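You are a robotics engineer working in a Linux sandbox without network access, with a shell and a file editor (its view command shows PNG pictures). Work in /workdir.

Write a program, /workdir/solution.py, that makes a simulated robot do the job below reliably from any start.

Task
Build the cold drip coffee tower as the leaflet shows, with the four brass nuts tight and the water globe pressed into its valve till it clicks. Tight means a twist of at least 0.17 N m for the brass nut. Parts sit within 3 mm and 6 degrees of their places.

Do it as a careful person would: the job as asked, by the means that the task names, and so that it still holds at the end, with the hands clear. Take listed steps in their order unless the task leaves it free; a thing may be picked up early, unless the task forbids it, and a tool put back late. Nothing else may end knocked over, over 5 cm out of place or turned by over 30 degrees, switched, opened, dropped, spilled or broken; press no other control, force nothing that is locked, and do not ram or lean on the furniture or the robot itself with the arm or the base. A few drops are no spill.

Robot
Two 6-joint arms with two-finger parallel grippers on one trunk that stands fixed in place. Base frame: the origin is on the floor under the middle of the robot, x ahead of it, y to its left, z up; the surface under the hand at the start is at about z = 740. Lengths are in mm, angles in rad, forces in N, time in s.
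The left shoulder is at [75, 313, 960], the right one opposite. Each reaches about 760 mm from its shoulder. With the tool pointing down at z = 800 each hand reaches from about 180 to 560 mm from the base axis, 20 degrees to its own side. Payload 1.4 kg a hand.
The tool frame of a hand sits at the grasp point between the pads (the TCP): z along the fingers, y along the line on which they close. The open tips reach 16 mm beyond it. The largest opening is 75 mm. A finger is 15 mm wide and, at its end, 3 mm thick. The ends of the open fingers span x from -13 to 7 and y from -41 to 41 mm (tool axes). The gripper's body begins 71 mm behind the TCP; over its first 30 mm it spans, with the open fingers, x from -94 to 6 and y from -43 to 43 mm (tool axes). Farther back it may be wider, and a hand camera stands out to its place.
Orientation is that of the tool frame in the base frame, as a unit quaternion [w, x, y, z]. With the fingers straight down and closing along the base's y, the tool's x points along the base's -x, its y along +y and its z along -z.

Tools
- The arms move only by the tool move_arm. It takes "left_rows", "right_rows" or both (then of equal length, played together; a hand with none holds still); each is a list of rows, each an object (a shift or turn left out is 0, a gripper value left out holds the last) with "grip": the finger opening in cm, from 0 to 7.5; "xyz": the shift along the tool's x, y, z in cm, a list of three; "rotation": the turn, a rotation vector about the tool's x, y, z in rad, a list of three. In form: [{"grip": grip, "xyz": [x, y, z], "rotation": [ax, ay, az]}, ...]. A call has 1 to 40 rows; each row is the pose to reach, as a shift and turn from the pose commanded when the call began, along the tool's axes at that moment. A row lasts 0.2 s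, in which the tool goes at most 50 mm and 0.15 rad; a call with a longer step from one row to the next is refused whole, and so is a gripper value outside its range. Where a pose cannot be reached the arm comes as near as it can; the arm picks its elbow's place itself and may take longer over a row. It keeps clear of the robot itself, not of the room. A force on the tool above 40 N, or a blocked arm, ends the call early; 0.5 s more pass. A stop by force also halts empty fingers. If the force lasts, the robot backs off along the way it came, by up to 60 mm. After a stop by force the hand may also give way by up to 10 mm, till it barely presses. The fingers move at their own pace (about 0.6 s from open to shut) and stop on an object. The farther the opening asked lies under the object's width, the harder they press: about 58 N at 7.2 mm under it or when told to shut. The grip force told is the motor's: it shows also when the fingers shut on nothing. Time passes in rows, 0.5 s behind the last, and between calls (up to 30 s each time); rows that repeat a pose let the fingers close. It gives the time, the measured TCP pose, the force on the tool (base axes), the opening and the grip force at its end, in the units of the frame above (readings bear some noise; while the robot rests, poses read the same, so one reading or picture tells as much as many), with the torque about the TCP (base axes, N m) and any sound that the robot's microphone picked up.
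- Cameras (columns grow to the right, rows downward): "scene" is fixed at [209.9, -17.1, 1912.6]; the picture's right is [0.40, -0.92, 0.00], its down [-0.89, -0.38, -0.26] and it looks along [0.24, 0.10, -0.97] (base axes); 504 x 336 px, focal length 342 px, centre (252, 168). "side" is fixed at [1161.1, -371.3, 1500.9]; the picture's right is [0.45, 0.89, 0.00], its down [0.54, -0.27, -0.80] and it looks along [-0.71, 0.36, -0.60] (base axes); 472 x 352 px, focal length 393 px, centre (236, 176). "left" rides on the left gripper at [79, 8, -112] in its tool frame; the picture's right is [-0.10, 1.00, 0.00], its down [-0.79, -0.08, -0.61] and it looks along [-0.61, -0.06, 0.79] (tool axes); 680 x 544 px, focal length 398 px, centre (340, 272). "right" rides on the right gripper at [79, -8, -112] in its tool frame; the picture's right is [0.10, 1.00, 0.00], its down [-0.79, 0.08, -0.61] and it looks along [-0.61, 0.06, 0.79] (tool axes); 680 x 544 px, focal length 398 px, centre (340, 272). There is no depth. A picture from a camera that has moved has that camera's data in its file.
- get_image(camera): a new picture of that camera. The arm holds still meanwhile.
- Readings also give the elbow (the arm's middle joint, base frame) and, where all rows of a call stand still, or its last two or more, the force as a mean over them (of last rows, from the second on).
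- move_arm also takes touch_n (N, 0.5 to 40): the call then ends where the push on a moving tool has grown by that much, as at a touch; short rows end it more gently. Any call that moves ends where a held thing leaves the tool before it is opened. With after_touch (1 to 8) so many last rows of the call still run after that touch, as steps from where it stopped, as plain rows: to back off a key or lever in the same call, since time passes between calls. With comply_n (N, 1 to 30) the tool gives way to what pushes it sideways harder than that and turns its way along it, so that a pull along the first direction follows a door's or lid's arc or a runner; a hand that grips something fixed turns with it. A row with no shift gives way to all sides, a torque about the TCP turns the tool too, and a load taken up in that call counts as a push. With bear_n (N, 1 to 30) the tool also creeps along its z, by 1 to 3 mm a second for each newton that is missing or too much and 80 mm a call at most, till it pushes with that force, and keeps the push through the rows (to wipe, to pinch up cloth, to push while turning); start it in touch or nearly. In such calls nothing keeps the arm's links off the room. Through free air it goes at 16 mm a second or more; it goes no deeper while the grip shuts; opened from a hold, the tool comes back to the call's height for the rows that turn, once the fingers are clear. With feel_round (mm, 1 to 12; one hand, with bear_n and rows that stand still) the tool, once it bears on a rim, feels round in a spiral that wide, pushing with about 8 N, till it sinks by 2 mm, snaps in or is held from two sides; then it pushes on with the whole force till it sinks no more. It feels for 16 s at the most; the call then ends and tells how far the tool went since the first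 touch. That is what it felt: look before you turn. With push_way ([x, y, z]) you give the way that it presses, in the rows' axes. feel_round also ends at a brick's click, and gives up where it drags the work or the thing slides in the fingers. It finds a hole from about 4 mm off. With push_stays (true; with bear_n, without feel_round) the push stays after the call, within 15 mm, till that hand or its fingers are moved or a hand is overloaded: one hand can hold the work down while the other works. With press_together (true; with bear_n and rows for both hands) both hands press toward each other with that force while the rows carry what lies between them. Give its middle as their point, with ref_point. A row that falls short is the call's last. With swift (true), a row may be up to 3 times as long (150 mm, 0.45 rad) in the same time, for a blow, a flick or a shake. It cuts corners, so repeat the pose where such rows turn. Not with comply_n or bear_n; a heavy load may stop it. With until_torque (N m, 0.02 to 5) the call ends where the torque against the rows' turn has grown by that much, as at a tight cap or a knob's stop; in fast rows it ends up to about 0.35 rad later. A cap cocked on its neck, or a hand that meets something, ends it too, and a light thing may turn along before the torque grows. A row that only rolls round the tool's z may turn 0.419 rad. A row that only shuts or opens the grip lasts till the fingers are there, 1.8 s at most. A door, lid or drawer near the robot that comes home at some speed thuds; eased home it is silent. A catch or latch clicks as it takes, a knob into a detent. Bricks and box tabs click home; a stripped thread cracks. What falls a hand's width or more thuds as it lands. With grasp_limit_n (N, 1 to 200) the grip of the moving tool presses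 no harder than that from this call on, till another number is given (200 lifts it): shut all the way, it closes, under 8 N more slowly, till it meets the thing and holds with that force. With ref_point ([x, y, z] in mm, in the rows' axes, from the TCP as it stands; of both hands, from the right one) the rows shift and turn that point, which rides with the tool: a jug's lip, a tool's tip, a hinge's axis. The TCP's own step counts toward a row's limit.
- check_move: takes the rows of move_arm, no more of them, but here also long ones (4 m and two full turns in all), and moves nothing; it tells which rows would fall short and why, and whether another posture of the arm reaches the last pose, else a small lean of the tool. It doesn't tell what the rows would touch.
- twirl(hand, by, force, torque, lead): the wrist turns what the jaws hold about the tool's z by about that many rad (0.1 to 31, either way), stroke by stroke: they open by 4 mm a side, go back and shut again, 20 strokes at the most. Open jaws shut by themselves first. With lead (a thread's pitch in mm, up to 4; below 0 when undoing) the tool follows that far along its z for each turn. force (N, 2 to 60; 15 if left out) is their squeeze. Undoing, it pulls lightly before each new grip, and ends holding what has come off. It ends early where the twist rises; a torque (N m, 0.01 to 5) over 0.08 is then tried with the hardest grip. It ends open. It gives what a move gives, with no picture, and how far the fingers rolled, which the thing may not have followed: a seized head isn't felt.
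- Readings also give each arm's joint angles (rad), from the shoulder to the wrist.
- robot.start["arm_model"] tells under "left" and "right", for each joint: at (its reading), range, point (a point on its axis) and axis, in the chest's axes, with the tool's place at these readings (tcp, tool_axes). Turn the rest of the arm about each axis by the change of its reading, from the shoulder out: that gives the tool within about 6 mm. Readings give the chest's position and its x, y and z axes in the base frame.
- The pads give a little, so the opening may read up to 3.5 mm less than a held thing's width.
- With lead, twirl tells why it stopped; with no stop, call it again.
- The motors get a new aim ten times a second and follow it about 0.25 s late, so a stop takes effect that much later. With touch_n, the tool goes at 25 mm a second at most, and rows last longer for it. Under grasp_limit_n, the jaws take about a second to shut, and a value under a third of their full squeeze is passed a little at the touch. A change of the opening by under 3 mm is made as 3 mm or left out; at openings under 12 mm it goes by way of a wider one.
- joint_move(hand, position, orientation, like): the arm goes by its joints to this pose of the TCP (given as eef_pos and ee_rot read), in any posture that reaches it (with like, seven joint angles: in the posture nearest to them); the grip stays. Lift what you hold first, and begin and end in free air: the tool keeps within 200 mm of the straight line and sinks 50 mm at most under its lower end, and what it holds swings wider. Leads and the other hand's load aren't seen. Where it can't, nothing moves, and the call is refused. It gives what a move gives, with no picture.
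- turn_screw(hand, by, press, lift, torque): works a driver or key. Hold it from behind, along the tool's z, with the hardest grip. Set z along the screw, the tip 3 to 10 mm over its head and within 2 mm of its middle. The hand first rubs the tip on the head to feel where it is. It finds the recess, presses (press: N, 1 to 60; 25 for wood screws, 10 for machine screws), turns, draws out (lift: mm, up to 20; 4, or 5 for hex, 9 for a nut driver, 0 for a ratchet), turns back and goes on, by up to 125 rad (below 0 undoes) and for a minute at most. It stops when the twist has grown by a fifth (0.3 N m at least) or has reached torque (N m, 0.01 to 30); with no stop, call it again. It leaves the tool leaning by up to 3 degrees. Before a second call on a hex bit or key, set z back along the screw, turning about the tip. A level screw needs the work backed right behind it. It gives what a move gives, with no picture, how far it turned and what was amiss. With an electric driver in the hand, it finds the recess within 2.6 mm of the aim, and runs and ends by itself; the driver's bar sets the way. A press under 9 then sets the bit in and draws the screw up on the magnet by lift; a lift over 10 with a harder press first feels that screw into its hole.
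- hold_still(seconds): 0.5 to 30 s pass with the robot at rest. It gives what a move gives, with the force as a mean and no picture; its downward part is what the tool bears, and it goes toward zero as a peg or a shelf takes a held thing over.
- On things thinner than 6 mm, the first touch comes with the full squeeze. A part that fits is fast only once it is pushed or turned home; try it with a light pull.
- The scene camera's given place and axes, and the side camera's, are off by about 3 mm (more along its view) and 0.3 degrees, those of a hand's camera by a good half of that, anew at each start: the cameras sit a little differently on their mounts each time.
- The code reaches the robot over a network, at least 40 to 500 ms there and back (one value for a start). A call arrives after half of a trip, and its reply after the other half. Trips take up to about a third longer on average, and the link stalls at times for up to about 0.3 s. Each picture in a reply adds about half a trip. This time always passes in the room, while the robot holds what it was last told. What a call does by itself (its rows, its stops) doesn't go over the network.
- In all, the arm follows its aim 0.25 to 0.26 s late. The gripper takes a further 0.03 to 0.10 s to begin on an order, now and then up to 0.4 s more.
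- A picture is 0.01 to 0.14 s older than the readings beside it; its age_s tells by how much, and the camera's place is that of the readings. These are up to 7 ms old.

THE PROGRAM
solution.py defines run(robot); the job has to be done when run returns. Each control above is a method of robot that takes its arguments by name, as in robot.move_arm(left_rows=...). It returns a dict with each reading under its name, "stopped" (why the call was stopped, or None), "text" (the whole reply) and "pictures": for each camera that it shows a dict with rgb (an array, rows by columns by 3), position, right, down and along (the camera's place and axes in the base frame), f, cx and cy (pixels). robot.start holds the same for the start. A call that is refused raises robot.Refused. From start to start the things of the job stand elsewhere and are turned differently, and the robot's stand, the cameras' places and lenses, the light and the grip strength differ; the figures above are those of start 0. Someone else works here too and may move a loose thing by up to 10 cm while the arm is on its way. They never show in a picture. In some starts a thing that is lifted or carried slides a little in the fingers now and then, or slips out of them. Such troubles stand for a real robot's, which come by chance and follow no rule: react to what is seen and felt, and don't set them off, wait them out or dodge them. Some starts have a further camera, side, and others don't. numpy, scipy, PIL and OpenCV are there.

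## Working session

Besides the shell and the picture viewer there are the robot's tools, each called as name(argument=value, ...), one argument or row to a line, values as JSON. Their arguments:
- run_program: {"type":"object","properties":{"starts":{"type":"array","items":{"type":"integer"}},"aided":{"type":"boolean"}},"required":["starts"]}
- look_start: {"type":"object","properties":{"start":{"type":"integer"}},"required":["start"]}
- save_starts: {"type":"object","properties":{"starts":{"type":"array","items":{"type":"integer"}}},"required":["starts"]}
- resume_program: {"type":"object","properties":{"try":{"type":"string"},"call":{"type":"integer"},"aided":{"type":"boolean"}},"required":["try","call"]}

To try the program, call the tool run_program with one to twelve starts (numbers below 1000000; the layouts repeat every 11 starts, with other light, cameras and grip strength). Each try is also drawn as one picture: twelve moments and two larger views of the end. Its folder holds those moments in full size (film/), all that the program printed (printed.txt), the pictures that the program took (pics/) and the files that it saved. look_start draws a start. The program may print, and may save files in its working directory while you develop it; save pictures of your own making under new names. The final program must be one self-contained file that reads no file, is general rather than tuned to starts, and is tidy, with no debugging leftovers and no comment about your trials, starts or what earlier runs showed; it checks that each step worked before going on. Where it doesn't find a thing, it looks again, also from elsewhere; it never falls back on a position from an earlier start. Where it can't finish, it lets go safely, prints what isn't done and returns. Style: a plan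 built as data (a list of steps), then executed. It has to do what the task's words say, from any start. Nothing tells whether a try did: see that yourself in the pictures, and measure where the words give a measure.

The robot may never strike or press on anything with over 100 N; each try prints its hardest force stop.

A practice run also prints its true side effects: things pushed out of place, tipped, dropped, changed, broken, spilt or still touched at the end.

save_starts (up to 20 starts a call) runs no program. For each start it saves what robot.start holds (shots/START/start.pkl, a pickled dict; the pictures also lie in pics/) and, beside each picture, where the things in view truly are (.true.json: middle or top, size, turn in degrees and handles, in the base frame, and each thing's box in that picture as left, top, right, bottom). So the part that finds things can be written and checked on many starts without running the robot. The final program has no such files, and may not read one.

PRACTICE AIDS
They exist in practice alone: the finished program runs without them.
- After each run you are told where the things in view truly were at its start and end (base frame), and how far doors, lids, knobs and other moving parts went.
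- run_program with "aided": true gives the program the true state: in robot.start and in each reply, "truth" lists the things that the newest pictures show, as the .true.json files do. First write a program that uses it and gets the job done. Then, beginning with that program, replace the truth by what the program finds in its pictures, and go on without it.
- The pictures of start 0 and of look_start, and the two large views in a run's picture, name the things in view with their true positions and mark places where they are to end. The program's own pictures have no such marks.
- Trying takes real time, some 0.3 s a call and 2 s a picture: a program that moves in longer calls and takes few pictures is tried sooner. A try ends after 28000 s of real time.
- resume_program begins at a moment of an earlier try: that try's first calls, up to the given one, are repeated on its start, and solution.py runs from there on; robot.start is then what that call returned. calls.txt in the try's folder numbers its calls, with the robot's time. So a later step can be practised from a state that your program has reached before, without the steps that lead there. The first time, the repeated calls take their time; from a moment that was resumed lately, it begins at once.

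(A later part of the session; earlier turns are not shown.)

View /workdir/v/a.png

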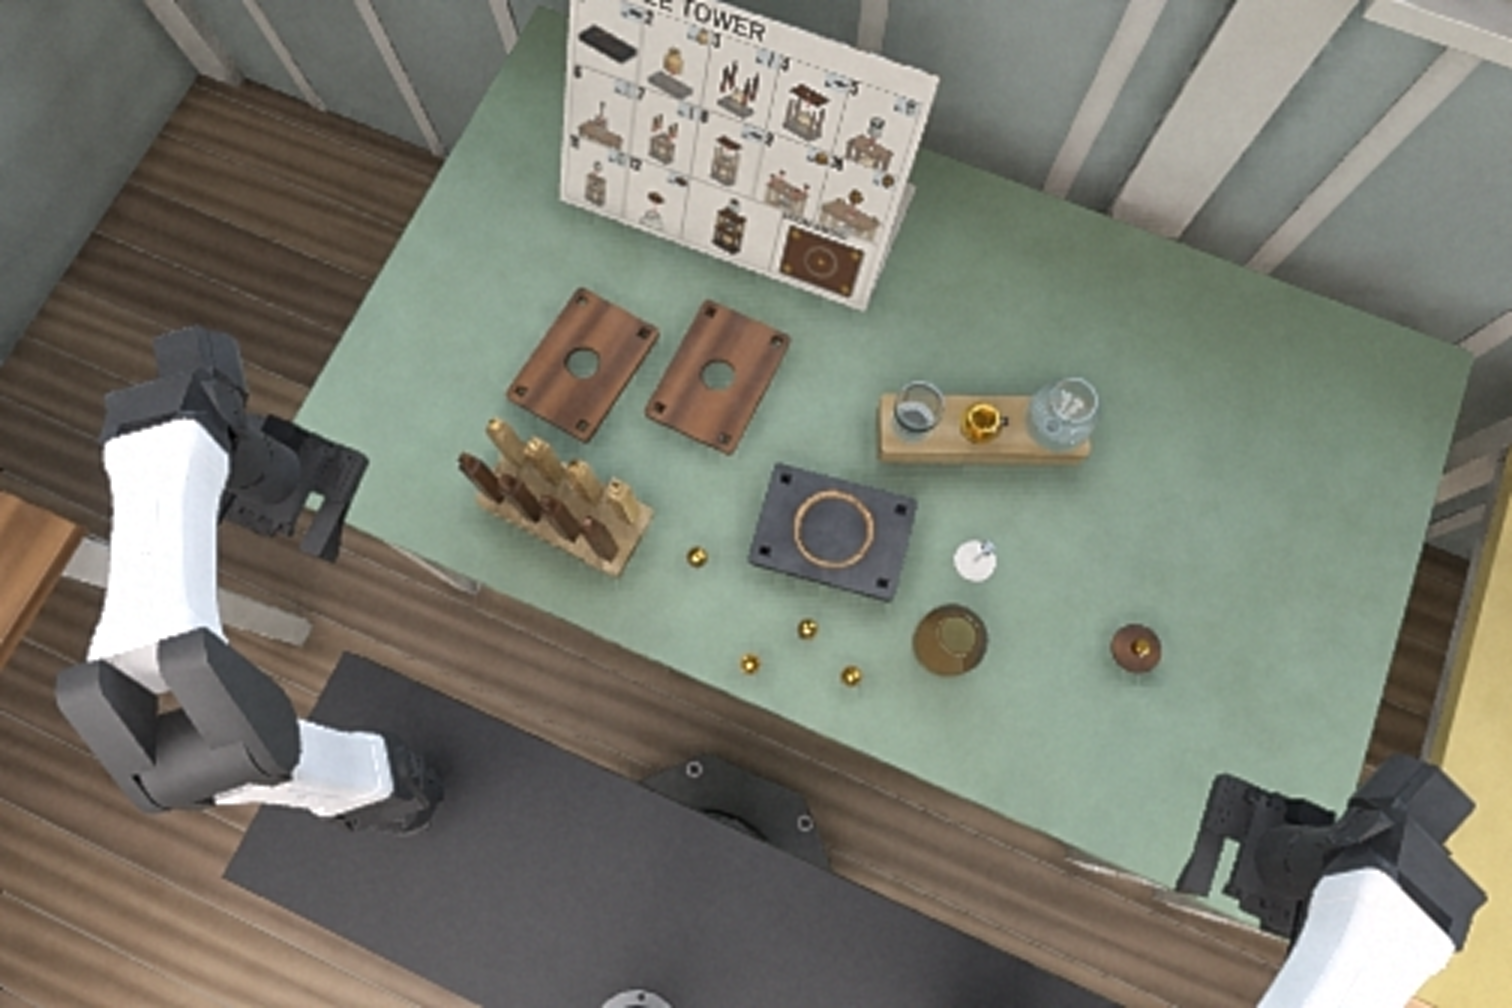

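View /workdir/v/b.png

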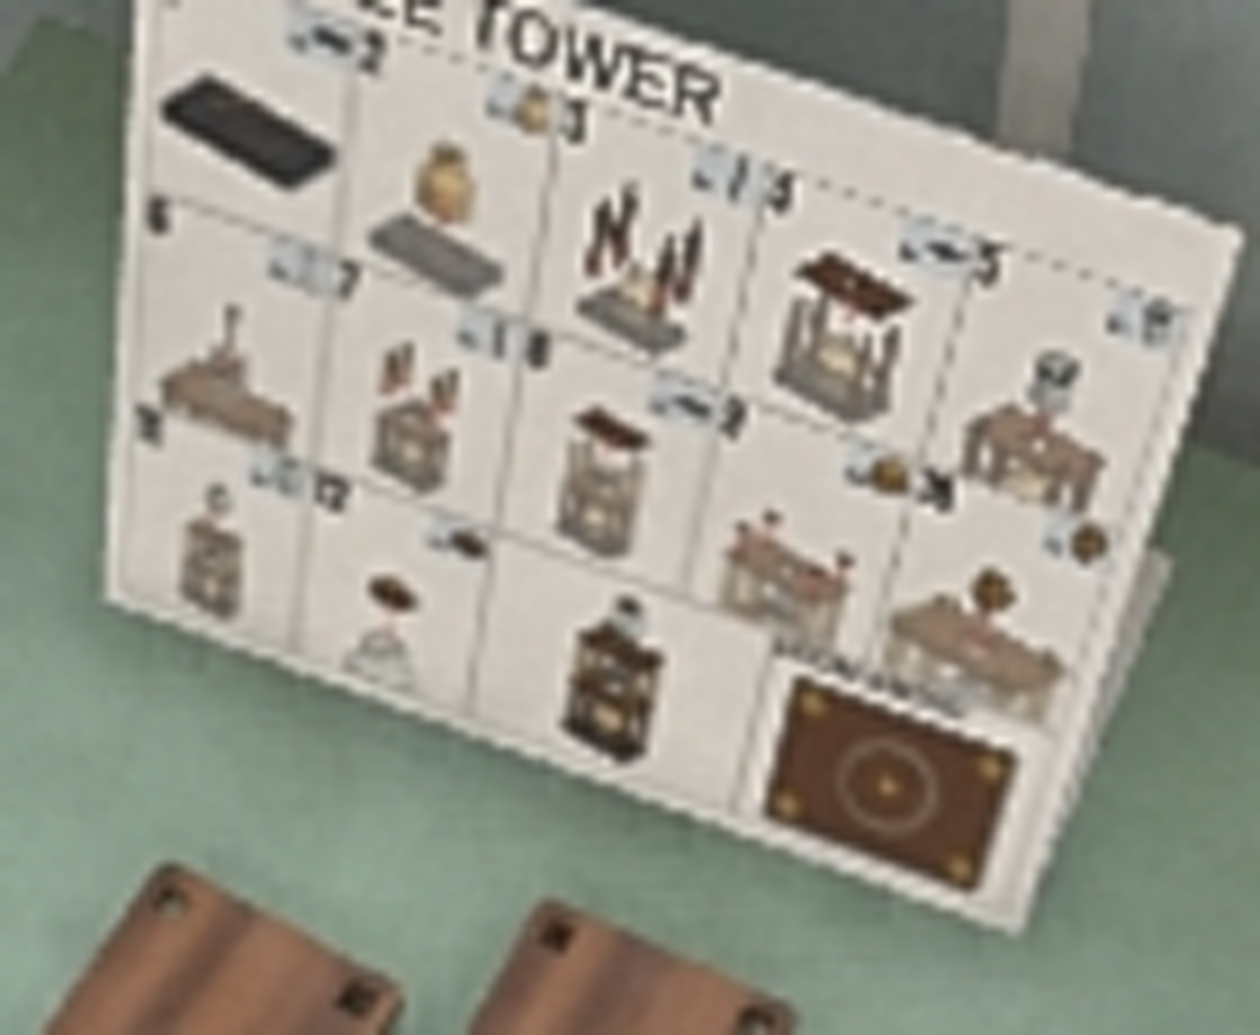

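View /workdir/v/c.png

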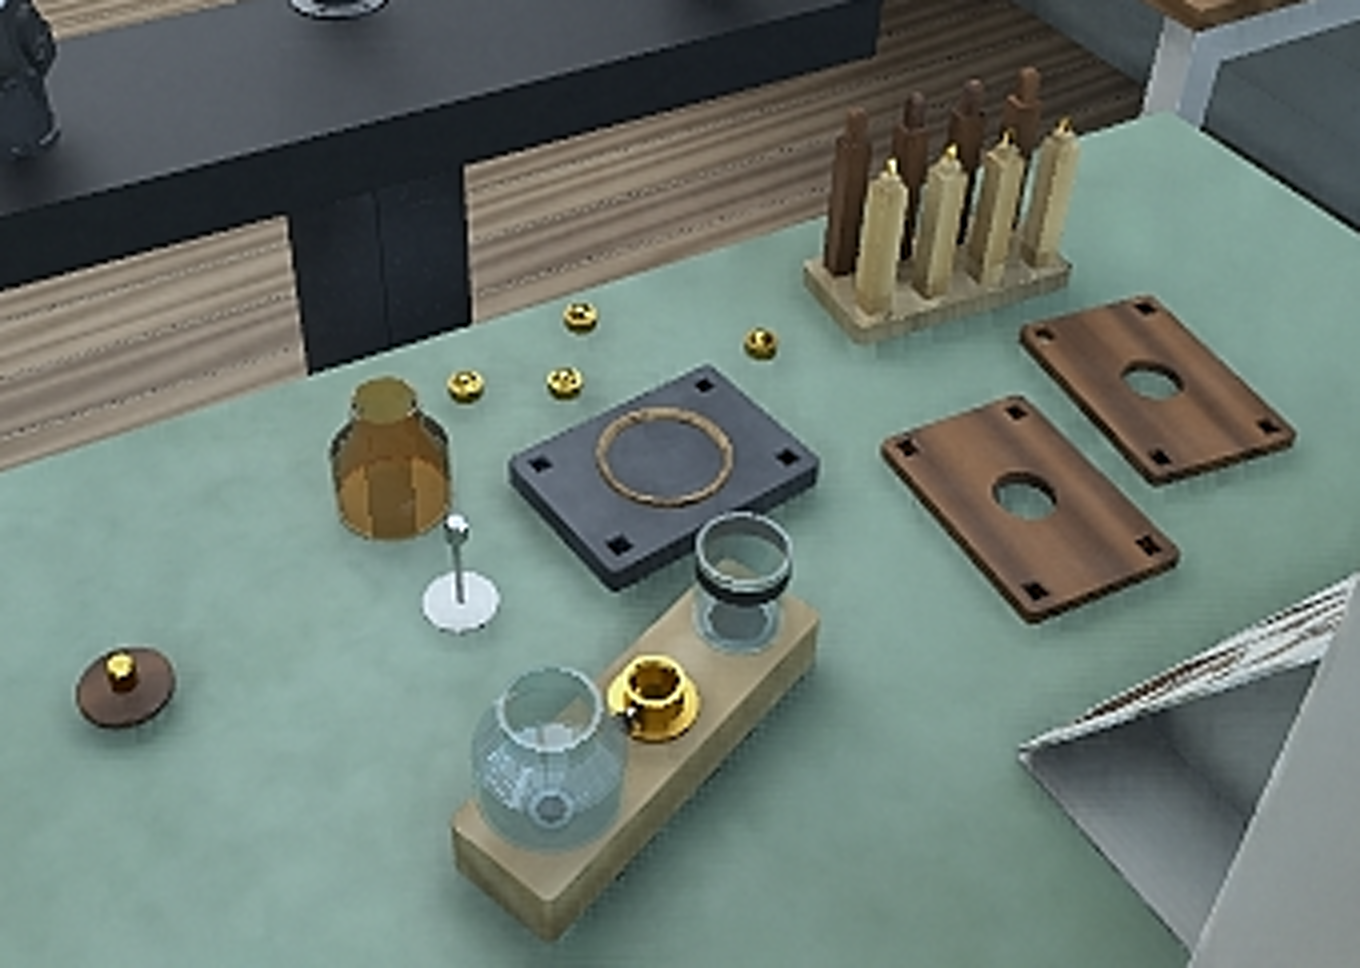

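View /workdir/v/d.png

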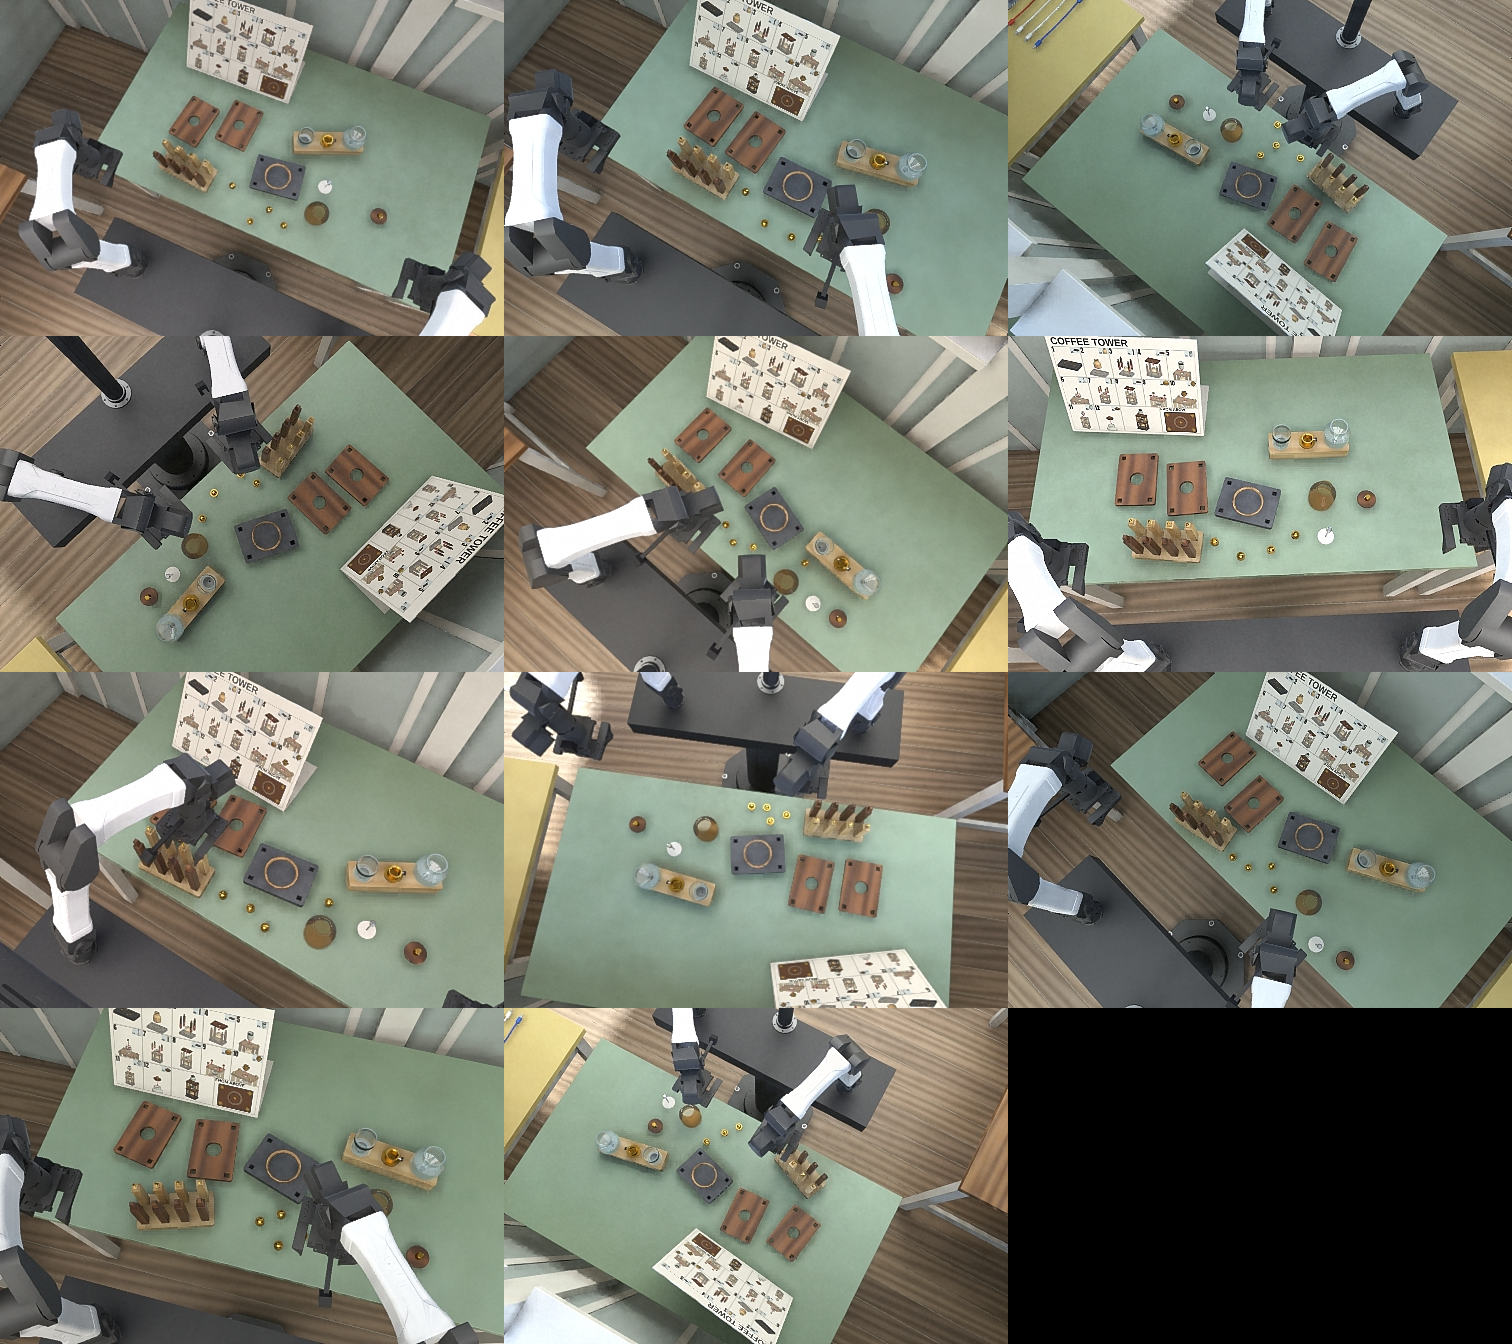

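```bash
cd /workdir; python3 -c "
import json,glob,pickle
for s in range(11):
    print('== start',s)
    d=pickle.load(open(f'shots/{s}/start.pkl','rb'))
    print(d['left_eef_pos'],d['left_ee_rot'],d['right_eef_pos'],d['right_ee_rot'],d['chest position'],{c:(p['rgb'].shape,p['f']) for c,p in d['pictures'].items()}, d['pictures']['scene']['position'])
    T={}
    for f in glob.glob(f'shots/{s}/pics/*.true.json'):
        for t in json.load(open(f))['things']:
            T[(t['name'],tuple(t['centre']))]=t
    for k in sorted(T):
        t=T[k]
        if 'pillar' in t['name'] and s>0 and sum(1 for kk in T if kk[0]==k[0] and kk<k) not in (0,3): continue
        print('  ',t['name'],t['centre'],t['size'],t['yaw'],t['foot_top_z'],{a:b for a,b in t.items() if a not in('name','centre','size','yaw','foot_top_z','box','tilt')} or '')
"
```

```text
== start 0
[237.3, 489.9, 961.5] [-0.001, -0.001, 1.0, 0.007] [281.6, -431.4, 959.5] [-0.005, 0.003, 1.0, -0.007] [-0.0, 0.1, 960.1] {'scene': ((336, 504, 3), 341.7), 'right': ((544, 680, 3), 398.5), 'left': ((544, 680, 3), 398.5), 'side': ((352, 472, 3), 392.7)} [ 209.9  -17.1 1912.6]
   amber carafe [440.0, -147.0, 785.0] [78.0, 78.0, 90.0] -102.0 [740.0, 830.0] 
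   brass drip valve [691.0, -90.0, 777.0] [54.0, 50.0, 50.0] -68.0 [752.0, 802.0] 
   dark pillar [379.0, 250.0, 825.0] [20.0, 20.0, 160.0] -94.0 [745.0, 905.0] 
   dark pillar [383.0, 300.0, 825.0] [20.0, 20.0, 160.0] -94.0 [745.0, 905.0] 
   dark pillar [386.0, 349.0, 825.0] [20.0, 20.0, 160.0] -94.0 [745.0, 905.0] 
   dark pillar [390.0, 399.0, 825.0] [20.0, 20.0, 160.0] -94.0 [745.0, 905.0] 
   glass grounds cup [659.0, -15.0, 796.0] [54.0, 54.0, 92.0] -68.0 [750.0, 842.0] 
   globe lid [520.0, -346.0, 756.0] [56.0, 56.0, 32.0] -79.0 [740.0, 772.0] 
   pale pillar [429.0, 246.0, 825.0] [20.0, 20.0, 132.0] -94.0 [759.0, 891.0] 
   pale pillar [433.0, 296.0, 825.0] [20.0, 20.0, 132.0] -94.0 [759.0, 891.0] 
   pale pillar [436.0, 346.0, 825.0] [20.0, 20.0, 132.0] -94.0 [759.0, 891.0] 
   pale pillar [440.0, 396.0, 825.0] [20.0, 20.0, 132.0] -94.0 [759.0, 891.0] 
   stone tower base [507.0, 21.0, 754.0] [174.0, 124.0, 29.0] -82.0 [740.0, 769.0] 
   tower shelf [584.0, 385.0, 746.0] [170.0, 120.0, 12.0] -7.0 [740.0, 752.0] 
   tower shelf [635.0, 226.0, 746.0] [170.0, 120.0, 12.0] -2.0 [740.0, 752.0] 
   white filter disc [544.0, -144.0, 778.0] [47.0, 47.0, 76.0] -71.0 [740.0, 816.0] 
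== start 1
[235.6, 487.5, 1017.5] [-0.002, -0.003, 1.0, 0.01] [318.1, -104.7, 963.6] [0.005, -0.002, 1.0, -0.001] [-0.1, 0.0, 960.0] {'scene': ((336, 504, 3), 371.3), 'right': ((544, 680, 3), 398.5), 'left': ((544, 680, 3), 398.5), 'side': ((352, 472, 3), 343.8)} [ 230.4   24.  1858.4]
   amber carafe [507.0, -214.0, 785.0] [78.0, 78.0, 90.0] -91.0 [740.0, 830.0] 
   brass drip valve [675.0, -145.0, 777.0] [54.0, 50.0, 50.0] -77.0 [752.0, 802.0] 
   dark pillar [371.0, 223.0, 825.0] [20.0, 20.0, 160.0] -91.0 [745.0, 905.0] 
   dark pillar [373.0, 373.0, 825.0] [20.0, 20.0, 160.0] -91.0 [745.0, 905.0] 
   glass grounds cup [657.0, -65.0, 796.0] [54.0, 54.0, 92.0] -77.0 [750.0, 842.0] 
   globe lid [382.0, -338.0, 756.0] [56.0, 56.0, 32.0] -112.0 [740.0, 772.0] 
   pale pillar [421.0, 223.0, 825.0] [20.0, 20.0, 132.0] -91.0 [759.0, 891.0] 
   pale pillar [423.0, 373.0, 825.0] [20.0, 20.0, 132.0] -91.0 [759.0, 891.0] 
   stone tower base [494.0, 31.0, 754.0] [174.0, 124.0, 29.0] -87.0 [740.0, 769.0] 
   tower shelf [558.0, 213.0, 746.0] [170.0, 120.0, 12.0] -5.0 [740.0, 752.0] 
   tower shelf [567.0, 371.0, 746.0] [170.0, 120.0, 12.0] -5.0 [740.0, 752.0] 
   white filter disc [420.0, -253.0, 778.0] [47.0, 47.0, 76.0] -67.0 [740.0, 816.0] 
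== start 2
[315.3, 108.6, 965.1] [0.005, 0.003, 1.0, -0.008] [317.6, -105.9, 963.1] [0.004, -0.003, 1.0, -0.002] [0.0, 0.0, 960.1] {'scene': ((336, 504, 3), 425.7), 'right': ((544, 680, 3), 398.5), 'left': ((544, 680, 3), 398.5), 'side': ((352, 472, 3), 483.6)} [ 760.9  221.  2214. ]
   amber carafe [452.0, -136.0, 785.0] [78.0, 78.0, 90.0] -64.0 [740.0, 830.0] 
   brass drip valve [602.0, -269.0, 777.0] [54.0, 50.0, 50.0] -82.0 [752.0, 802.0] 
   dark pillar [351.0, 200.0, 825.0] [20.0, 20.0, 160.0] -96.0 [745.0, 905.0] 
   dark pillar [368.0, 349.0, 825.0] [20.0, 20.0, 160.0] -96.0 [745.0, 905.0] 
   glass grounds cup [591.0, -188.0, 796.0] [54.0, 54.0, 92.0] -82.0 [750.0, 842.0] 
   globe lid [485.0, -367.0, 756.0] [56.0, 56.0, 32.0] -74.0 [740.0, 772.0] 
   pale pillar [401.0, 194.0, 825.0] [20.0, 20.0, 132.0] -96.0 [759.0, 891.0] 
   pale pillar [418.0, 343.0, 825.0] [20.0, 20.0, 132.0] -96.0 [759.0, 891.0] 
   stone tower base [572.0, 33.0, 754.0] [174.0, 124.0, 29.0] -72.0 [740.0, 769.0] 
   tower shelf [551.0, 217.0, 746.0] [170.0, 120.0, 12.0] 3.0 [740.0, 752.0] 
   tower shelf [578.0, 390.0, 746.0] [170.0, 120.0, 12.0] 7.0 [740.0, 752.0] 
   white filter disc [450.0, -243.0, 778.0] [47.0, 47.0, 76.0] -66.0 [740.0, 816.0] 
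== start 3
[306.4, 130.5, 1010.4] [0.001, 0.003, 1.0, -0.005] [304.8, -134.1, 963.0] [-0.001, -0.002, 1.0, 0.004] [-0.1, 0.3, 960.0] {'scene': ((336, 504, 3), 380.0), 'right': ((544, 680, 3), 398.5), 'left': ((544, 680, 3), 398.5), 'side': ((352, 472, 3), 404.4)} [ 541.6  -10.5 1941.2]
   amber carafe [432.0, -150.0, 785.0] [78.0, 78.0, 90.0] -93.0 [740.0, 830.0] 
   brass drip valve [549.0, -276.0, 777.0] [54.0, 50.0, 50.0] -84.0 [752.0, 802.0] 
   dark pillar [362.0, 344.0, 825.0] [20.0, 20.0, 160.0] -80.0 [745.0, 905.0] 
   dark pillar [387.0, 196.0, 825.0] [20.0, 20.0, 160.0] -80.0 [745.0, 905.0] 
   glass grounds cup [541.0, -195.0, 796.0] [54.0, 54.0, 92.0] -84.0 [750.0, 842.0] 
   globe lid [445.0, -361.0, 756.0] [56.0, 56.0, 32.0] -84.0 [740.0, 772.0] 
   pale pillar [411.0, 352.0, 825.0] [20.0, 20.0, 132.0] -80.0 [759.0, 891.0] 
   pale pillar [436.0, 204.0, 825.0] [20.0, 20.0, 132.0] -80.0 [759.0, 891.0] 
   stone tower base [563.0, 30.0, 754.0] [174.0, 124.0, 29.0] -116.0 [740.0, 769.0] 
   tower shelf [605.0, 223.0, 746.0] [170.0, 120.0, 12.0] 1.0 [740.0, 752.0] 
   tower shelf [625.0, 371.0, 746.0] [170.0, 120.0, 12.0] 4.0 [740.0, 752.0] 
   white filter disc [445.0, -264.0, 778.0] [47.0, 47.0, 76.0] -100.0 [740.0, 816.0] 
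== start 4
[295.4, 154.7, 997.8] [-0.001, 0.0, 1.0, -0.005] [260.1, -78.2, 1002.9] [-0.002, -0.003, 1.0, 0.006] [0.1, 0.1, 959.9] {'scene': ((336, 504, 3), 339.7), 'right': ((544, 680, 3), 398.5), 'left': ((544, 680, 3), 398.5), 'side': ((352, 472, 3), 383.5)} [ 360.3  -39.8 1863.3]
   amber carafe [388.0, -139.0, 785.0] [78.0, 78.0, 90.0] -95.0 [740.0, 830.0] 
   brass drip valve [544.0, -238.0, 777.0] [54.0, 50.0, 50.0] -91.0 [752.0, 802.0] 
   dark pillar [382.0, 255.0, 825.0] [20.0, 20.0, 160.0] -96.0 [745.0, 905.0] 
   dark pillar [397.0, 405.0, 825.0] [20.0, 20.0, 160.0] -96.0 [745.0, 905.0] 
   glass grounds cup [545.0, -156.0, 796.0] [54.0, 54.0, 92.0] -91.0 [750.0, 842.0] 
   globe lid [407.0, -337.0, 756.0] [56.0, 56.0, 32.0] -69.0 [740.0, 772.0] 
   pale pillar [432.0, 251.0, 825.0] [20.0, 20.0, 132.0] -96.0 [759.0, 891.0] 
   pale pillar [447.0, 400.0, 825.0] [20.0, 20.0, 132.0] -96.0 [759.0, 891.0] 
   stone tower base [522.0, 19.0, 754.0] [174.0, 124.0, 29.0] -106.0 [740.0, 769.0] 
   tower shelf [589.0, 396.0, 746.0] [170.0, 120.0, 12.0] -2.0 [740.0, 752.0] 
   tower shelf [598.0, 202.0, 746.0] [170.0, 120.0, 12.0] 0.0 [740.0, 752.0] 
   white filter disc [393.0, -250.0, 778.0] [47.0, 47.0, 76.0] -81.0 [740.0, 816.0] 
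== start 5
[228.8, 503.4, 961.3] [-0.002, -0.002, 1.0, 0.008] [289.7, -420.3, 961.0] [-0.002, 0.003, 1.0, -0.005] [0.1, 0.0, 960.0] {'scene': ((336, 504, 3), 418.6), 'right': ((544, 680, 3), 398.5), 'left': ((544, 680, 3), 398.5), 'side': ((352, 472, 3), 357.0)} [  67.4   55.5 1916.2]
   amber carafe [513.0, -141.0, 785.0] [78.0, 78.0, 90.0] -94.0 [740.0, 830.0] 
   brass drip valve [689.0, -111.0, 777.0] [54.0, 50.0, 50.0] -90.0 [752.0, 802.0] 
   dark pillar [355.0, 240.0, 825.0] [20.0, 20.0, 160.0] -97.0 [745.0, 905.0] 
   dark pillar [372.0, 389.0, 825.0] [20.0, 20.0, 160.0] -97.0 [745.0, 905.0] 
   glass grounds cup [689.0, -29.0, 796.0] [54.0, 54.0, 92.0] -90.0 [750.0, 842.0] 
   globe lid [504.0, -276.0, 756.0] [56.0, 56.0, 32.0] -83.0 [740.0, 772.0] 
   pale pillar [404.0, 234.0, 825.0] [20.0, 20.0, 132.0] -97.0 [759.0, 891.0] 
   pale pillar [422.0, 383.0, 825.0] [20.0, 20.0, 132.0] -97.0 [759.0, 891.0] 
   stone tower base [506.0, 78.0, 754.0] [174.0, 124.0, 29.0] -107.0 [740.0, 769.0] 
   tower shelf [565.0, 262.0, 746.0] [170.0, 120.0, 12.0] 3.0 [740.0, 752.0] 
   tower shelf [600.0, 415.0, 746.0] [170.0, 120.0, 12.0] -1.0 [740.0, 752.0] 
   white filter disc [396.0, -144.0, 778.0] [47.0, 47.0, 76.0] -123.0 [740.0, 816.0] 
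== start 6
[343.7, 198.2, 962.2] [0.006, 0.002, 1.0, 0.002] [270.2, -452.4, 960.7] [-0.003, 0.004, 1.0, -0.005] [-0.0, -0.2, 960.0] {'scene': ((336, 504, 3), 440.9), 'right': ((544, 680, 3), 398.5), 'left': ((544, 680, 3), 398.5), 'side': ((352, 472, 3), 483.6)} [  81.3 -140.7 1867.7]
   amber carafe [404.0, -143.0, 785.0] [78.0, 78.0, 90.0] -79.0 [740.0, 830.0] 
   brass drip valve [640.0, -240.0, 777.0] [54.0, 50.0, 50.0] -60.0 [752.0, 802.0] 
   dark pillar [331.0, 345.0, 825.0] [20.0, 20.0, 160.0] -86.0 [745.0, 905.0] 
   dark pillar [342.0, 195.0, 825.0] [20.0, 20.0, 160.0] -86.0 [745.0, 905.0] 
   glass grounds cup [600.0, -169.0, 796.0] [54.0, 54.0, 92.0] -60.0 [750.0, 842.0] 
   globe lid [488.0, -374.0, 756.0] [56.0, 56.0, 32.0] -122.0 [740.0, 772.0] 
   pale pillar [380.0, 348.0, 825.0] [20.0, 20.0, 132.0] -86.0 [759.0, 891.0] 
   pale pillar [392.0, 199.0, 825.0] [20.0, 20.0, 132.0] -86.0 [759.0, 891.0] 
   stone tower base [494.0, 19.0, 754.0] [174.0, 124.0, 29.0] -83.0 [740.0, 769.0] 
   tower shelf [522.0, 362.0, 746.0] [170.0, 120.0, 12.0] -5.0 [740.0, 752.0] 
   tower shelf [562.0, 205.0, 746.0] [170.0, 120.0, 12.0] 6.0 [740.0, 752.0] 
   white filter disc [480.0, -245.0, 778.0] [47.0, 47.0, 76.0] -89.0 [740.0, 816.0] 
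== start 7
[306.4, 127.6, 1010.3] [-0.004, 0.004, 1.0, -0.003] [274.2, -444.8, 1009.7] [-0.002, 0.001, 1.0, -0.007] [-0.0, -0.1, 960.1] {'scene': ((336, 504, 3), 358.3), 'right': ((544, 680, 3), 398.5), 'left': ((544, 680, 3), 398.5), 'side': ((352, 472, 3), 465.5)} [ 680.2   57.3 1904.4]
   amber carafe [449.0, -140.0, 785.0] [78.0, 78.0, 90.0] -93.0 [740.0, 830.0] 
   brass drip valve [640.0, -201.0, 777.0] [54.0, 50.0, 50.0] -98.0 [752.0, 802.0] 
   dark pillar [345.0, 347.0, 825.0] [20.0, 20.0, 160.0] -89.0 [745.0, 905.0] 
   dark pillar [348.0, 197.0, 825.0] [20.0, 20.0, 160.0] -89.0 [745.0, 905.0] 
   glass grounds cup [651.0, -120.0, 796.0] [54.0, 54.0, 92.0] -98.0 [750.0, 842.0] 
   globe lid [462.0, -371.0, 756.0] [56.0, 56.0, 32.0] -66.0 [740.0, 772.0] 
   pale pillar [395.0, 348.0, 825.0] [20.0, 20.0, 132.0] -89.0 [759.0, 891.0] 
   pale pillar [398.0, 198.0, 825.0] [20.0, 20.0, 132.0] -89.0 [759.0, 891.0] 
   stone tower base [505.0, 37.0, 754.0] [174.0, 124.0, 29.0] -79.0 [740.0, 769.0] 
   tower shelf [564.0, 381.0, 746.0] [170.0, 120.0, 12.0] -3.0 [740.0, 752.0] 
   tower shelf [573.0, 222.0, 746.0] [170.0, 120.0, 12.0] -5.0 [740.0, 752.0] 
   white filter disc [525.0, -236.0, 778.0] [47.0, 47.0, 76.0] -129.0 [740.0, 816.0] 
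== start 8
[255.9, 475.9, 962.1] [-0.003, -0.001, 1.0, 0.003] [308.2, -125.9, 963.1] [0.0, -0.003, 1.0, 0.004] [-0.0, -0.1, 960.0] {'scene': ((336, 504, 3), 349.9), 'right': ((544, 680, 3), 398.5), 'left': ((544, 680, 3), 398.5), 'side': ((352, 472, 3), 386.5)} [ 383.5  -47.1 1867.3]
   amber carafe [520.0, -128.0, 785.0] [78.0, 78.0, 90.0] -85.0 [740.0, 830.0] 
   brass drip valve [768.0, -235.0, 777.0] [54.0, 50.0, 50.0] -63.0 [752.0, 802.0] 
   dark pillar [433.0, 353.0, 825.0] [20.0, 20.0, 160.0] -79.0 [745.0, 905.0] 
   dark pillar [462.0, 206.0, 825.0] [20.0, 20.0, 160.0] -79.0 [745.0, 905.0] 
   glass grounds cup [730.0, -162.0, 796.0] [54.0, 54.0, 92.0] -63.0 [750.0, 842.0] 
   globe lid [473.0, -327.0, 756.0] [56.0, 56.0, 32.0] -84.0 [740.0, 772.0] 
   pale pillar [482.0, 363.0, 825.0] [20.0, 20.0, 132.0] -79.0 [759.0, 891.0] 
   pale pillar [511.0, 215.0, 825.0] [20.0, 20.0, 132.0] -79.0 [759.0, 891.0] 
   stone tower base [676.0, 12.0, 754.0] [174.0, 124.0, 29.0] -65.0 [740.0, 769.0] 
   tower shelf [637.0, 224.0, 746.0] [170.0, 120.0, 12.0] -2.0 [740.0, 752.0] 
   tower shelf [689.0, 403.0, 746.0] [170.0, 120.0, 12.0] -1.0 [740.0, 752.0] 
   white filter disc [446.0, -232.0, 778.0] [47.0, 47.0, 76.0] -116.0 [740.0, 816.0] 
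== start 9
[260.7, 467.5, 961.2] [-0.003, -0.002, 1.0, 0.007] [318.7, -99.2, 963.0] [0.002, -0.004, 1.0, -0.003] [-0.1, -0.1, 960.1] {'scene': ((336, 504, 3), 456.3), 'right': ((544, 680, 3), 398.5), 'left': ((544, 680, 3), 398.5), 'side': ((352, 472, 3), 365.0)} [ 120.1    4.2 1874.8]
   amber carafe [519.0, -220.0, 785.0] [78.0, 78.0, 90.0] -60.0 [740.0, 830.0] 
   brass drip valve [654.0, -238.0, 777.0] [54.0, 50.0, 50.0] -97.0 [752.0, 802.0] 
   dark pillar [343.0, 332.0, 825.0] [20.0, 20.0, 160.0] -72.0 [745.0, 905.0] 
   dark pillar [388.0, 189.0, 825.0] [20.0, 20.0, 160.0] -72.0 [745.0, 905.0] 
   glass grounds cup [663.0, -157.0, 796.0] [54.0, 54.0, 92.0] -97.0 [750.0, 842.0] 
   globe lid [421.0, -345.0, 756.0] [56.0, 56.0, 32.0] -97.0 [740.0, 772.0] 
   pale pillar [390.0, 347.0, 825.0] [20.0, 20.0, 132.0] -72.0 [759.0, 891.0] 
   pale pillar [435.0, 204.0, 825.0] [20.0, 20.0, 132.0] -72.0 [759.0, 891.0] 
   stone tower base [568.0, 28.0, 754.0] [174.0, 124.0, 29.0] -109.0 [740.0, 769.0] 
   tower shelf [577.0, 221.0, 746.0] [170.0, 120.0, 12.0] 8.0 [740.0, 752.0] 
   tower shelf [578.0, 408.0, 746.0] [170.0, 120.0, 12.0] -11.0 [740.0, 752.0] 
   white filter disc [412.0, -224.0, 778.0] [47.0, 47.0, 76.0] -121.0 [740.0, 816.0] 
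== start 10
[345.0, 193.5, 963.2] [0.002, 0.0, 1.0, -0.001] [316.7, -101.2, 963.8] [-0.001, -0.003, 1.0, 0.005] [0.1, 0.1, 960.1] {'scene': ((336, 504, 3), 408.2), 'right': ((544, 680, 3), 398.5), 'left': ((544, 680, 3), 398.5), 'side': ((352, 472, 3), 374.6)} [ 697.   288.7 2216.9]
   amber carafe [403.0, -146.0, 785.0] [78.0, 78.0, 90.0] -81.0 [740.0, 830.0] 
   brass drip valve [620.0, -256.0, 777.0] [54.0, 50.0, 50.0] -78.0 [752.0, 802.0] 
   dark pillar [337.0, 245.0, 825.0] [20.0, 20.0, 160.0] -112.0 [745.0, 905.0] 
   dark pillar [393.0, 384.0, 825.0] [20.0, 20.0, 160.0] -112.0 [745.0, 905.0] 
   glass grounds cup [603.0, -176.0, 796.0] [54.0, 54.0, 92.0] -78.0 [750.0, 842.0] 
   globe lid [496.0, -246.0, 756.0] [56.0, 56.0, 32.0] -78.0 [740.0, 772.0] 
   pale pillar [383.0, 226.0, 825.0] [20.0, 20.0, 132.0] -112.0 [759.0, 891.0] 
   pale pillar [439.0, 365.0, 825.0] [20.0, 20.0, 132.0] -112.0 [759.0, 891.0] 
   stone tower base [570.0, 10.0, 754.0] [174.0, 124.0, 29.0] -106.0 [740.0, 769.0] 
   tower shelf [596.0, 390.0, 746.0] [170.0, 120.0, 12.0] -10.0 [740.0, 752.0] 
   tower shelf [626.0, 206.0, 746.0] [170.0, 120.0, 12.0] 4.0 [740.0, 752.0] 
   white filter disc [393.0, -252.0, 778.0] [47.0, 47.0, 76.0] -90.0 [740.0, 816.0] 
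```

look_start(
  start=5,
)

```text
clock: 0.0
left_eef_pos: [228.8, 503.4, 961.3]
left_ee_rot: [-0.002, -0.002, 1.0, 0.008]
left_ft_force: [1.0, -0.4, 1.0]
left_torque: [0.04, -0.03, -0.01]
left_gripper_width: 75.0
left_grip_force: 0.0
left_joint angles: [-0.756, 0.082, 0.0, 1.817, 1.236, 1.585, -0.752]
left_elbow: [90.1, 328.0, 1223.0]
right_eef_pos: [289.7, -420.3, 961.0]
right_ee_rot: [-0.002, 0.003, 1.0, -0.005]
right_ft_force: [0.9, 0.7, 0.2]
right_torque: [-0.04, -0.01, 0.0]
right_gripper_width: 75.0
right_grip_force: 0.0
right_joint angles: [-0.408, 0.105, 0.0, 1.791, 1.244, 1.583, -0.403]
right_elbow: [104.0, -319.1, 1223.1]
chest position: [0.1, 0.0, 960.0]
chest axes: [[1.0, 0.0, 0.0], [0.0, 1.0, 0.0], [0.0, 0.0, 1.0]]
pictures: runs/002_start5/pics/000_scene.png, runs/002_start5/pics/000_right.png, runs/002_start5/pics/000_left.png, runs/002_start5/pics/000_side.png
```

View /workdir/runs/002_start5/pics/000_scene.png

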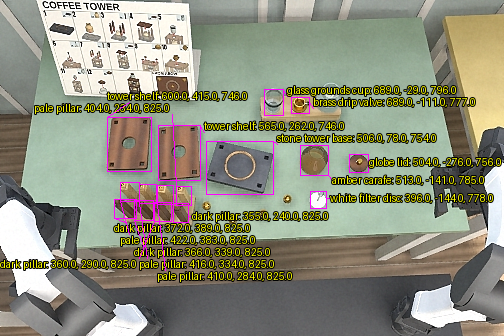

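```bash
cd /workdir; ls -R runs | head -30; python3 -c "
import pickle,cv2,numpy as np
ims=[pickle.load(open(f'shots/{i}/start.pkl','rb'))['pictures']['side']['rgb'][:,:,::-1] for i in range(11)]
ims.append(ims[0]*0)
cv2.imwrite('v/d.png',np.vstack([np.hstack(ims[i*3:i*3+3]) for i in range(4)]))
"
```

```text
runs:
002_start5

runs/002_start5:
pics

runs/002_start5/pics:
000_left.json
000_left.png
000_right.json
000_right.png
000_scene.json
000_scene.png
000_side.json
000_side.png
```

View /workdir/v/d.png

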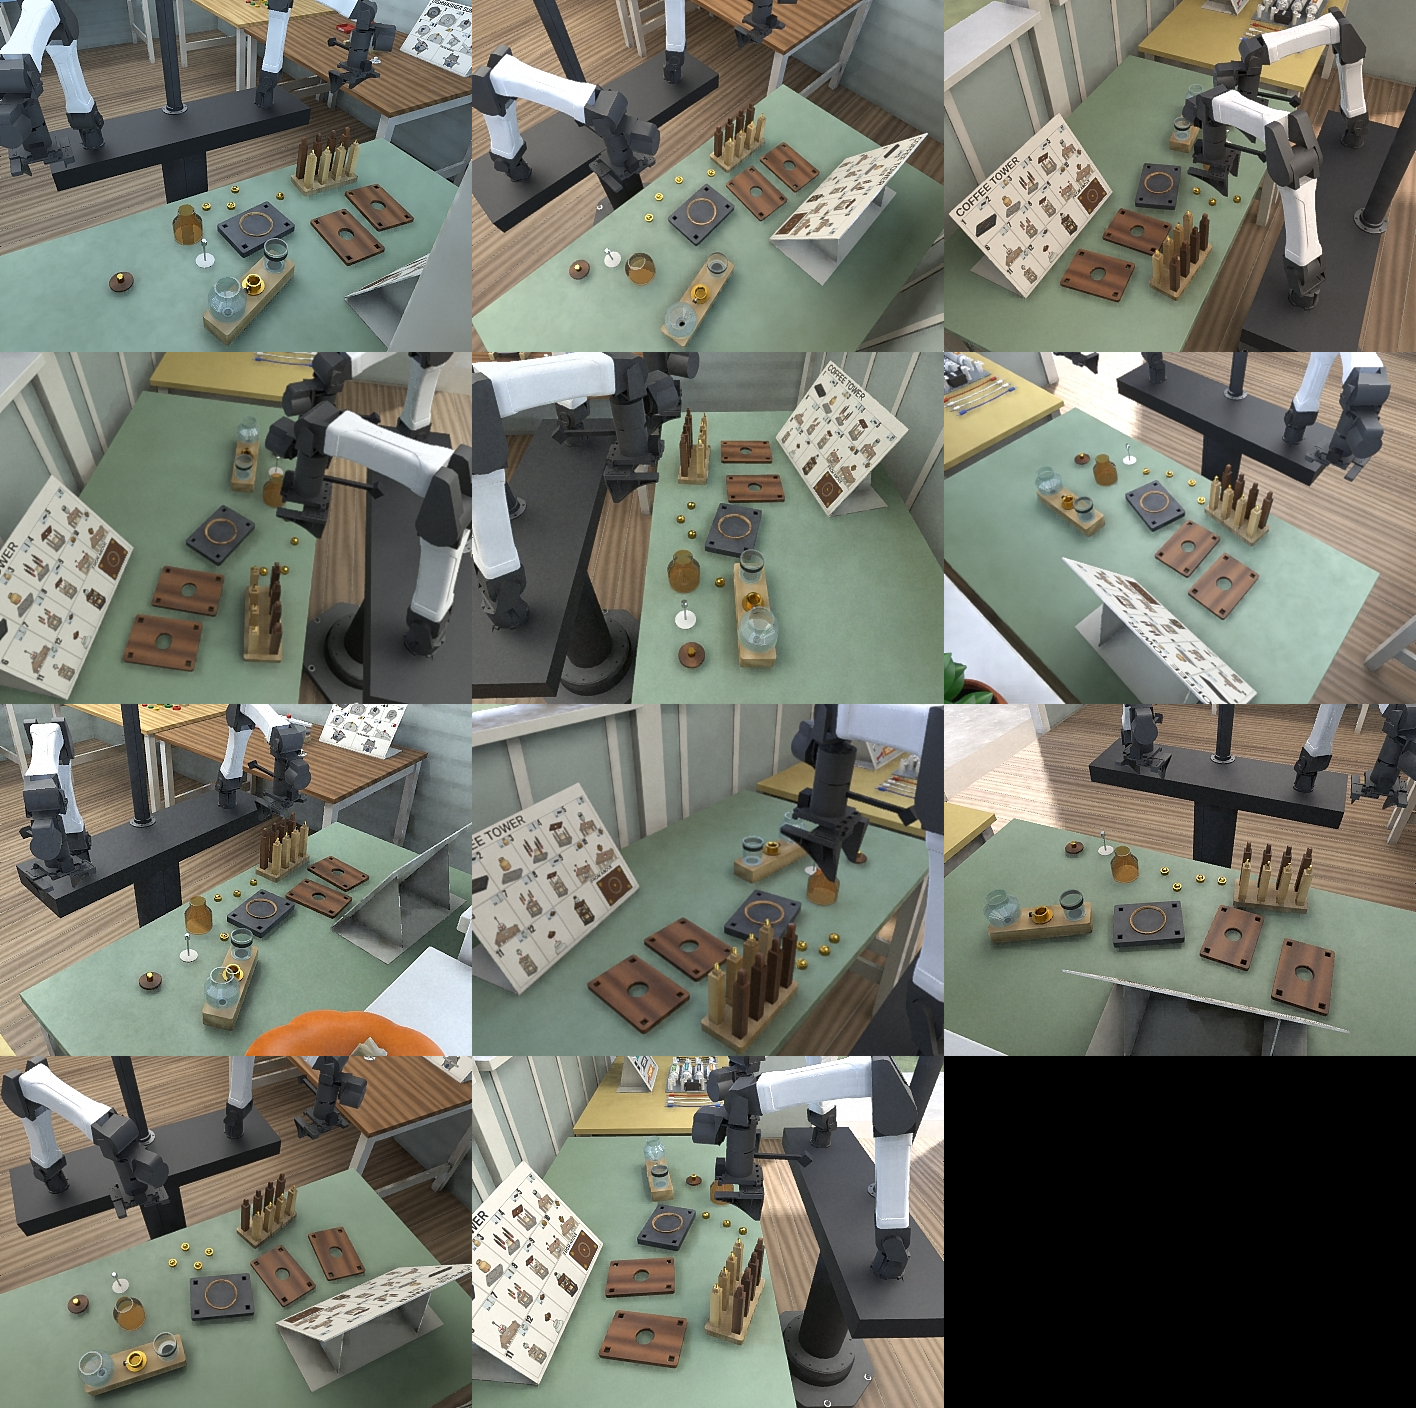

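```bash
mkdir -p /workdir/dev; cd /workdir; cat > dev/kin0.py <<'EOF'
import pickle, numpy as np
from scipy.spatial.transform import Rotation as Rot
np.set_printoptions(precision=3,suppress=True)
d=pickle.load(open('shots/0/start.pkl','rb'))
def poe(m,q,upto=7):
    T=np.eye(4);pts=[];axs=[]
    for i in range(7):
        a=np.array(m['axis'][i]);p=np.array(m['point'][i])
        pts.append(T[:3,:3]@p+T[:3,3]);axs.append(T[:3,:3]@a)
        if np.linalg.norm(a)<.5: continue
        R=Rot.from_rotvec(a/np.linalg.norm(a)*(q[i]-m['at'][i])).as_matrix()
        E=np.eye(4);E[:3,:3]=R;E[:3,3]=p-R@p
        T=T@E
    M=np.eye(4);M[:3,:3]=np.array(m['tool_axes']).T;M[:3,3]=m['tcp']
    return T@M,np.array(pts),np.array(axs)
for s in (0,2,8):
  d=pickle.load(open(f'shots/{s}/start.pkl','rb'))
  for h in('left','right'):
    m=d['arm_model'][h]
    T,p,a=poe(m,[0,0,0,0,0,np.pi/2,0])
    print(h);print(T);print(np.hstack([p,a]))
    q=d[h+'_ee_rot'];R=Rot.from_quat([q[1],q[2],q[3],q[0]]).as_matrix()
    pc=d['pictures'][h]
    print('cam',R.T@(pc['position']-np.array(d[h+'_eef_pos'])),R.T@pc['right'],R.T@pc['down'],R.T@pc['along'])
EOF
python3 dev/kin0.py | head -90
```

```text
left
[[  1.     -0.     -0.     64.014]
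 [  0.      1.     -0.    299.989]
 [  0.      0.      1.    749.217]
 [  0.      0.      0.      1.   ]]
[[ 60.    300.    -40.9     0.      0.     -1.   ]
 [ 80.012 299.957   0.     -0.      1.      0.   ]
 [ 80.012 299.957   0.      0.      0.      0.   ]
 [ 80.008 299.936 263.956  -0.      1.     -0.   ]
 [ 20.005 300.042 508.931  -0.      1.     -0.   ]
 [-19.518 300.027 582.836  -1.     -0.     -0.   ]
 [ 20.022 299.987 618.136   0.      0.     -1.   ]]
cam [  78.511    7.423 -111.751] [-0.097  0.995  0.001] [-0.787 -0.076 -0.613] [-0.61 -0.06  0.79]
right
[[   1.      -0.      -0.      63.957]
 [  -0.       1.       0.    -300.01 ]
 [   0.      -0.       1.     749.263]
 [   0.       0.       0.       1.   ]]
[[  60.    -300.     -40.9      0.       0.       1.   ]
 [  79.992 -299.985    0.       0.       1.       0.   ]
 [  79.992 -299.985    0.       0.       0.       0.   ]
 [  80.036 -299.998  263.973    0.       1.      -0.   ]
 [  19.99  -300.032  508.911    0.       1.      -0.   ]
 [ -19.543 -299.989  582.894    1.      -0.       0.   ]
 [  19.942 -300.031  618.216   -0.       0.       1.   ]]
cam [  79.693   -7.963 -113.011] [0.098 0.995 0.001] [-0.787  0.078 -0.612] [-0.609  0.059  0.791]
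left
[[  1.     -0.      0.     63.946]
 [  0.      1.      0.    299.973]
 [  0.     -0.      1.    749.385]
 [  0.      0.      0.      1.   ]]
[[ 60.    300.    -40.9     0.      0.     -1.   ]
 [ 80.002 300.004   0.      0.      1.      0.   ]
 [ 80.002 300.004   0.      0.      0.      0.   ]
 [ 79.995 299.92  264.046   0.      1.      0.   ]
 [ 20.023 299.934 509.008   0.      1.      0.   ]
 [-19.505 300.009 583.031  -1.     -0.      0.   ]
 [ 19.98  299.948 618.324  -0.     -0.     -1.   ]]
cam [  78.24     7.746 -111.83 ] [-0.098  0.995  0.001] [-0.788 -0.077 -0.61 ] [-0.607 -0.06   0.792]
right
[[   1.      -0.      -0.      63.899]
 [   0.       1.      -0.    -300.048]
 [   0.       0.       1.     749.274]
 [   0.       0.       0.       1.   ]]
[[  60.    -300.     -40.9      0.       0.       1.   ]
 [  80.026 -300.022    0.      -0.       1.       0.   ]
 [  80.026 -300.022    0.       0.       0.       0.   ]
 [  79.934 -300.001  264.004   -0.       1.       0.   ]
 [  19.957 -300.015  509.027   -0.       1.      -0.   ]
 [ -19.579 -299.955  583.014    1.       0.       0.   ]
 [  19.915 -299.981  618.33    -0.      -0.       1.   ]]
cam [  79.35    -7.87  -112.407] [0.098 0.995 0.   ] [-0.787  0.077 -0.612] [-0.609  0.059  0.791]
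left
[[  1.     -0.      0.     63.982]
 [  0.      1.     -0.    300.063]
 [ -0.      0.      1.    749.412]
 [  0.      0.      0.      1.   ]]
[[ 60.    300.    -40.9     0.      0.     -1.   ]
 [ 79.983 299.943   0.      0.      1.      0.   ]
 [ 79.983 299.943   0.      0.      0.      0.   ]
 [ 79.967 299.987 264.031   0.      1.      0.   ]
 [ 19.946 300.023 509.067   0.      1.     -0.   ]
 [-19.531 299.965 583.118  -1.      0.     -0.   ]
 [ 19.996 300.009 618.368  -0.      0.     -1.   ]]
cam [  79.256    7.128 -111.386] [-0.099  0.995  0.002] [-0.787 -0.077 -0.612] [-0.609 -0.062  0.791]
right
[[   1.      -0.      -0.      63.892]
 [   0.       1.      -0.    -300.   ]
 [   0.       0.       1.     749.322]
 [   0.       0.       0.       1.   ]]
[[  60.    -300.     -40.9      0.       0.       1.   ]
 [  79.997 -299.976   -0.      -0.       1.       0.   ]
 [  79.997 -299.976    0.       0.       0.       0.   ]
 [  79.943 -299.966  263.986   -0.       1.      -0.   ]
 [  19.864 -299.966  509.014   -0.       1.      -0.   ]
 [ -19.606 -300.045  583.093    1.       0.       0.   ]
 [  19.898 -300.051  618.316   -0.      -0.       1.   ]]
cam [  79.348   -7.324 -112.564] [0.096 0.995 0.   ] [-0.788  0.076 -0.611] [-0.608  0.059  0.791]
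```

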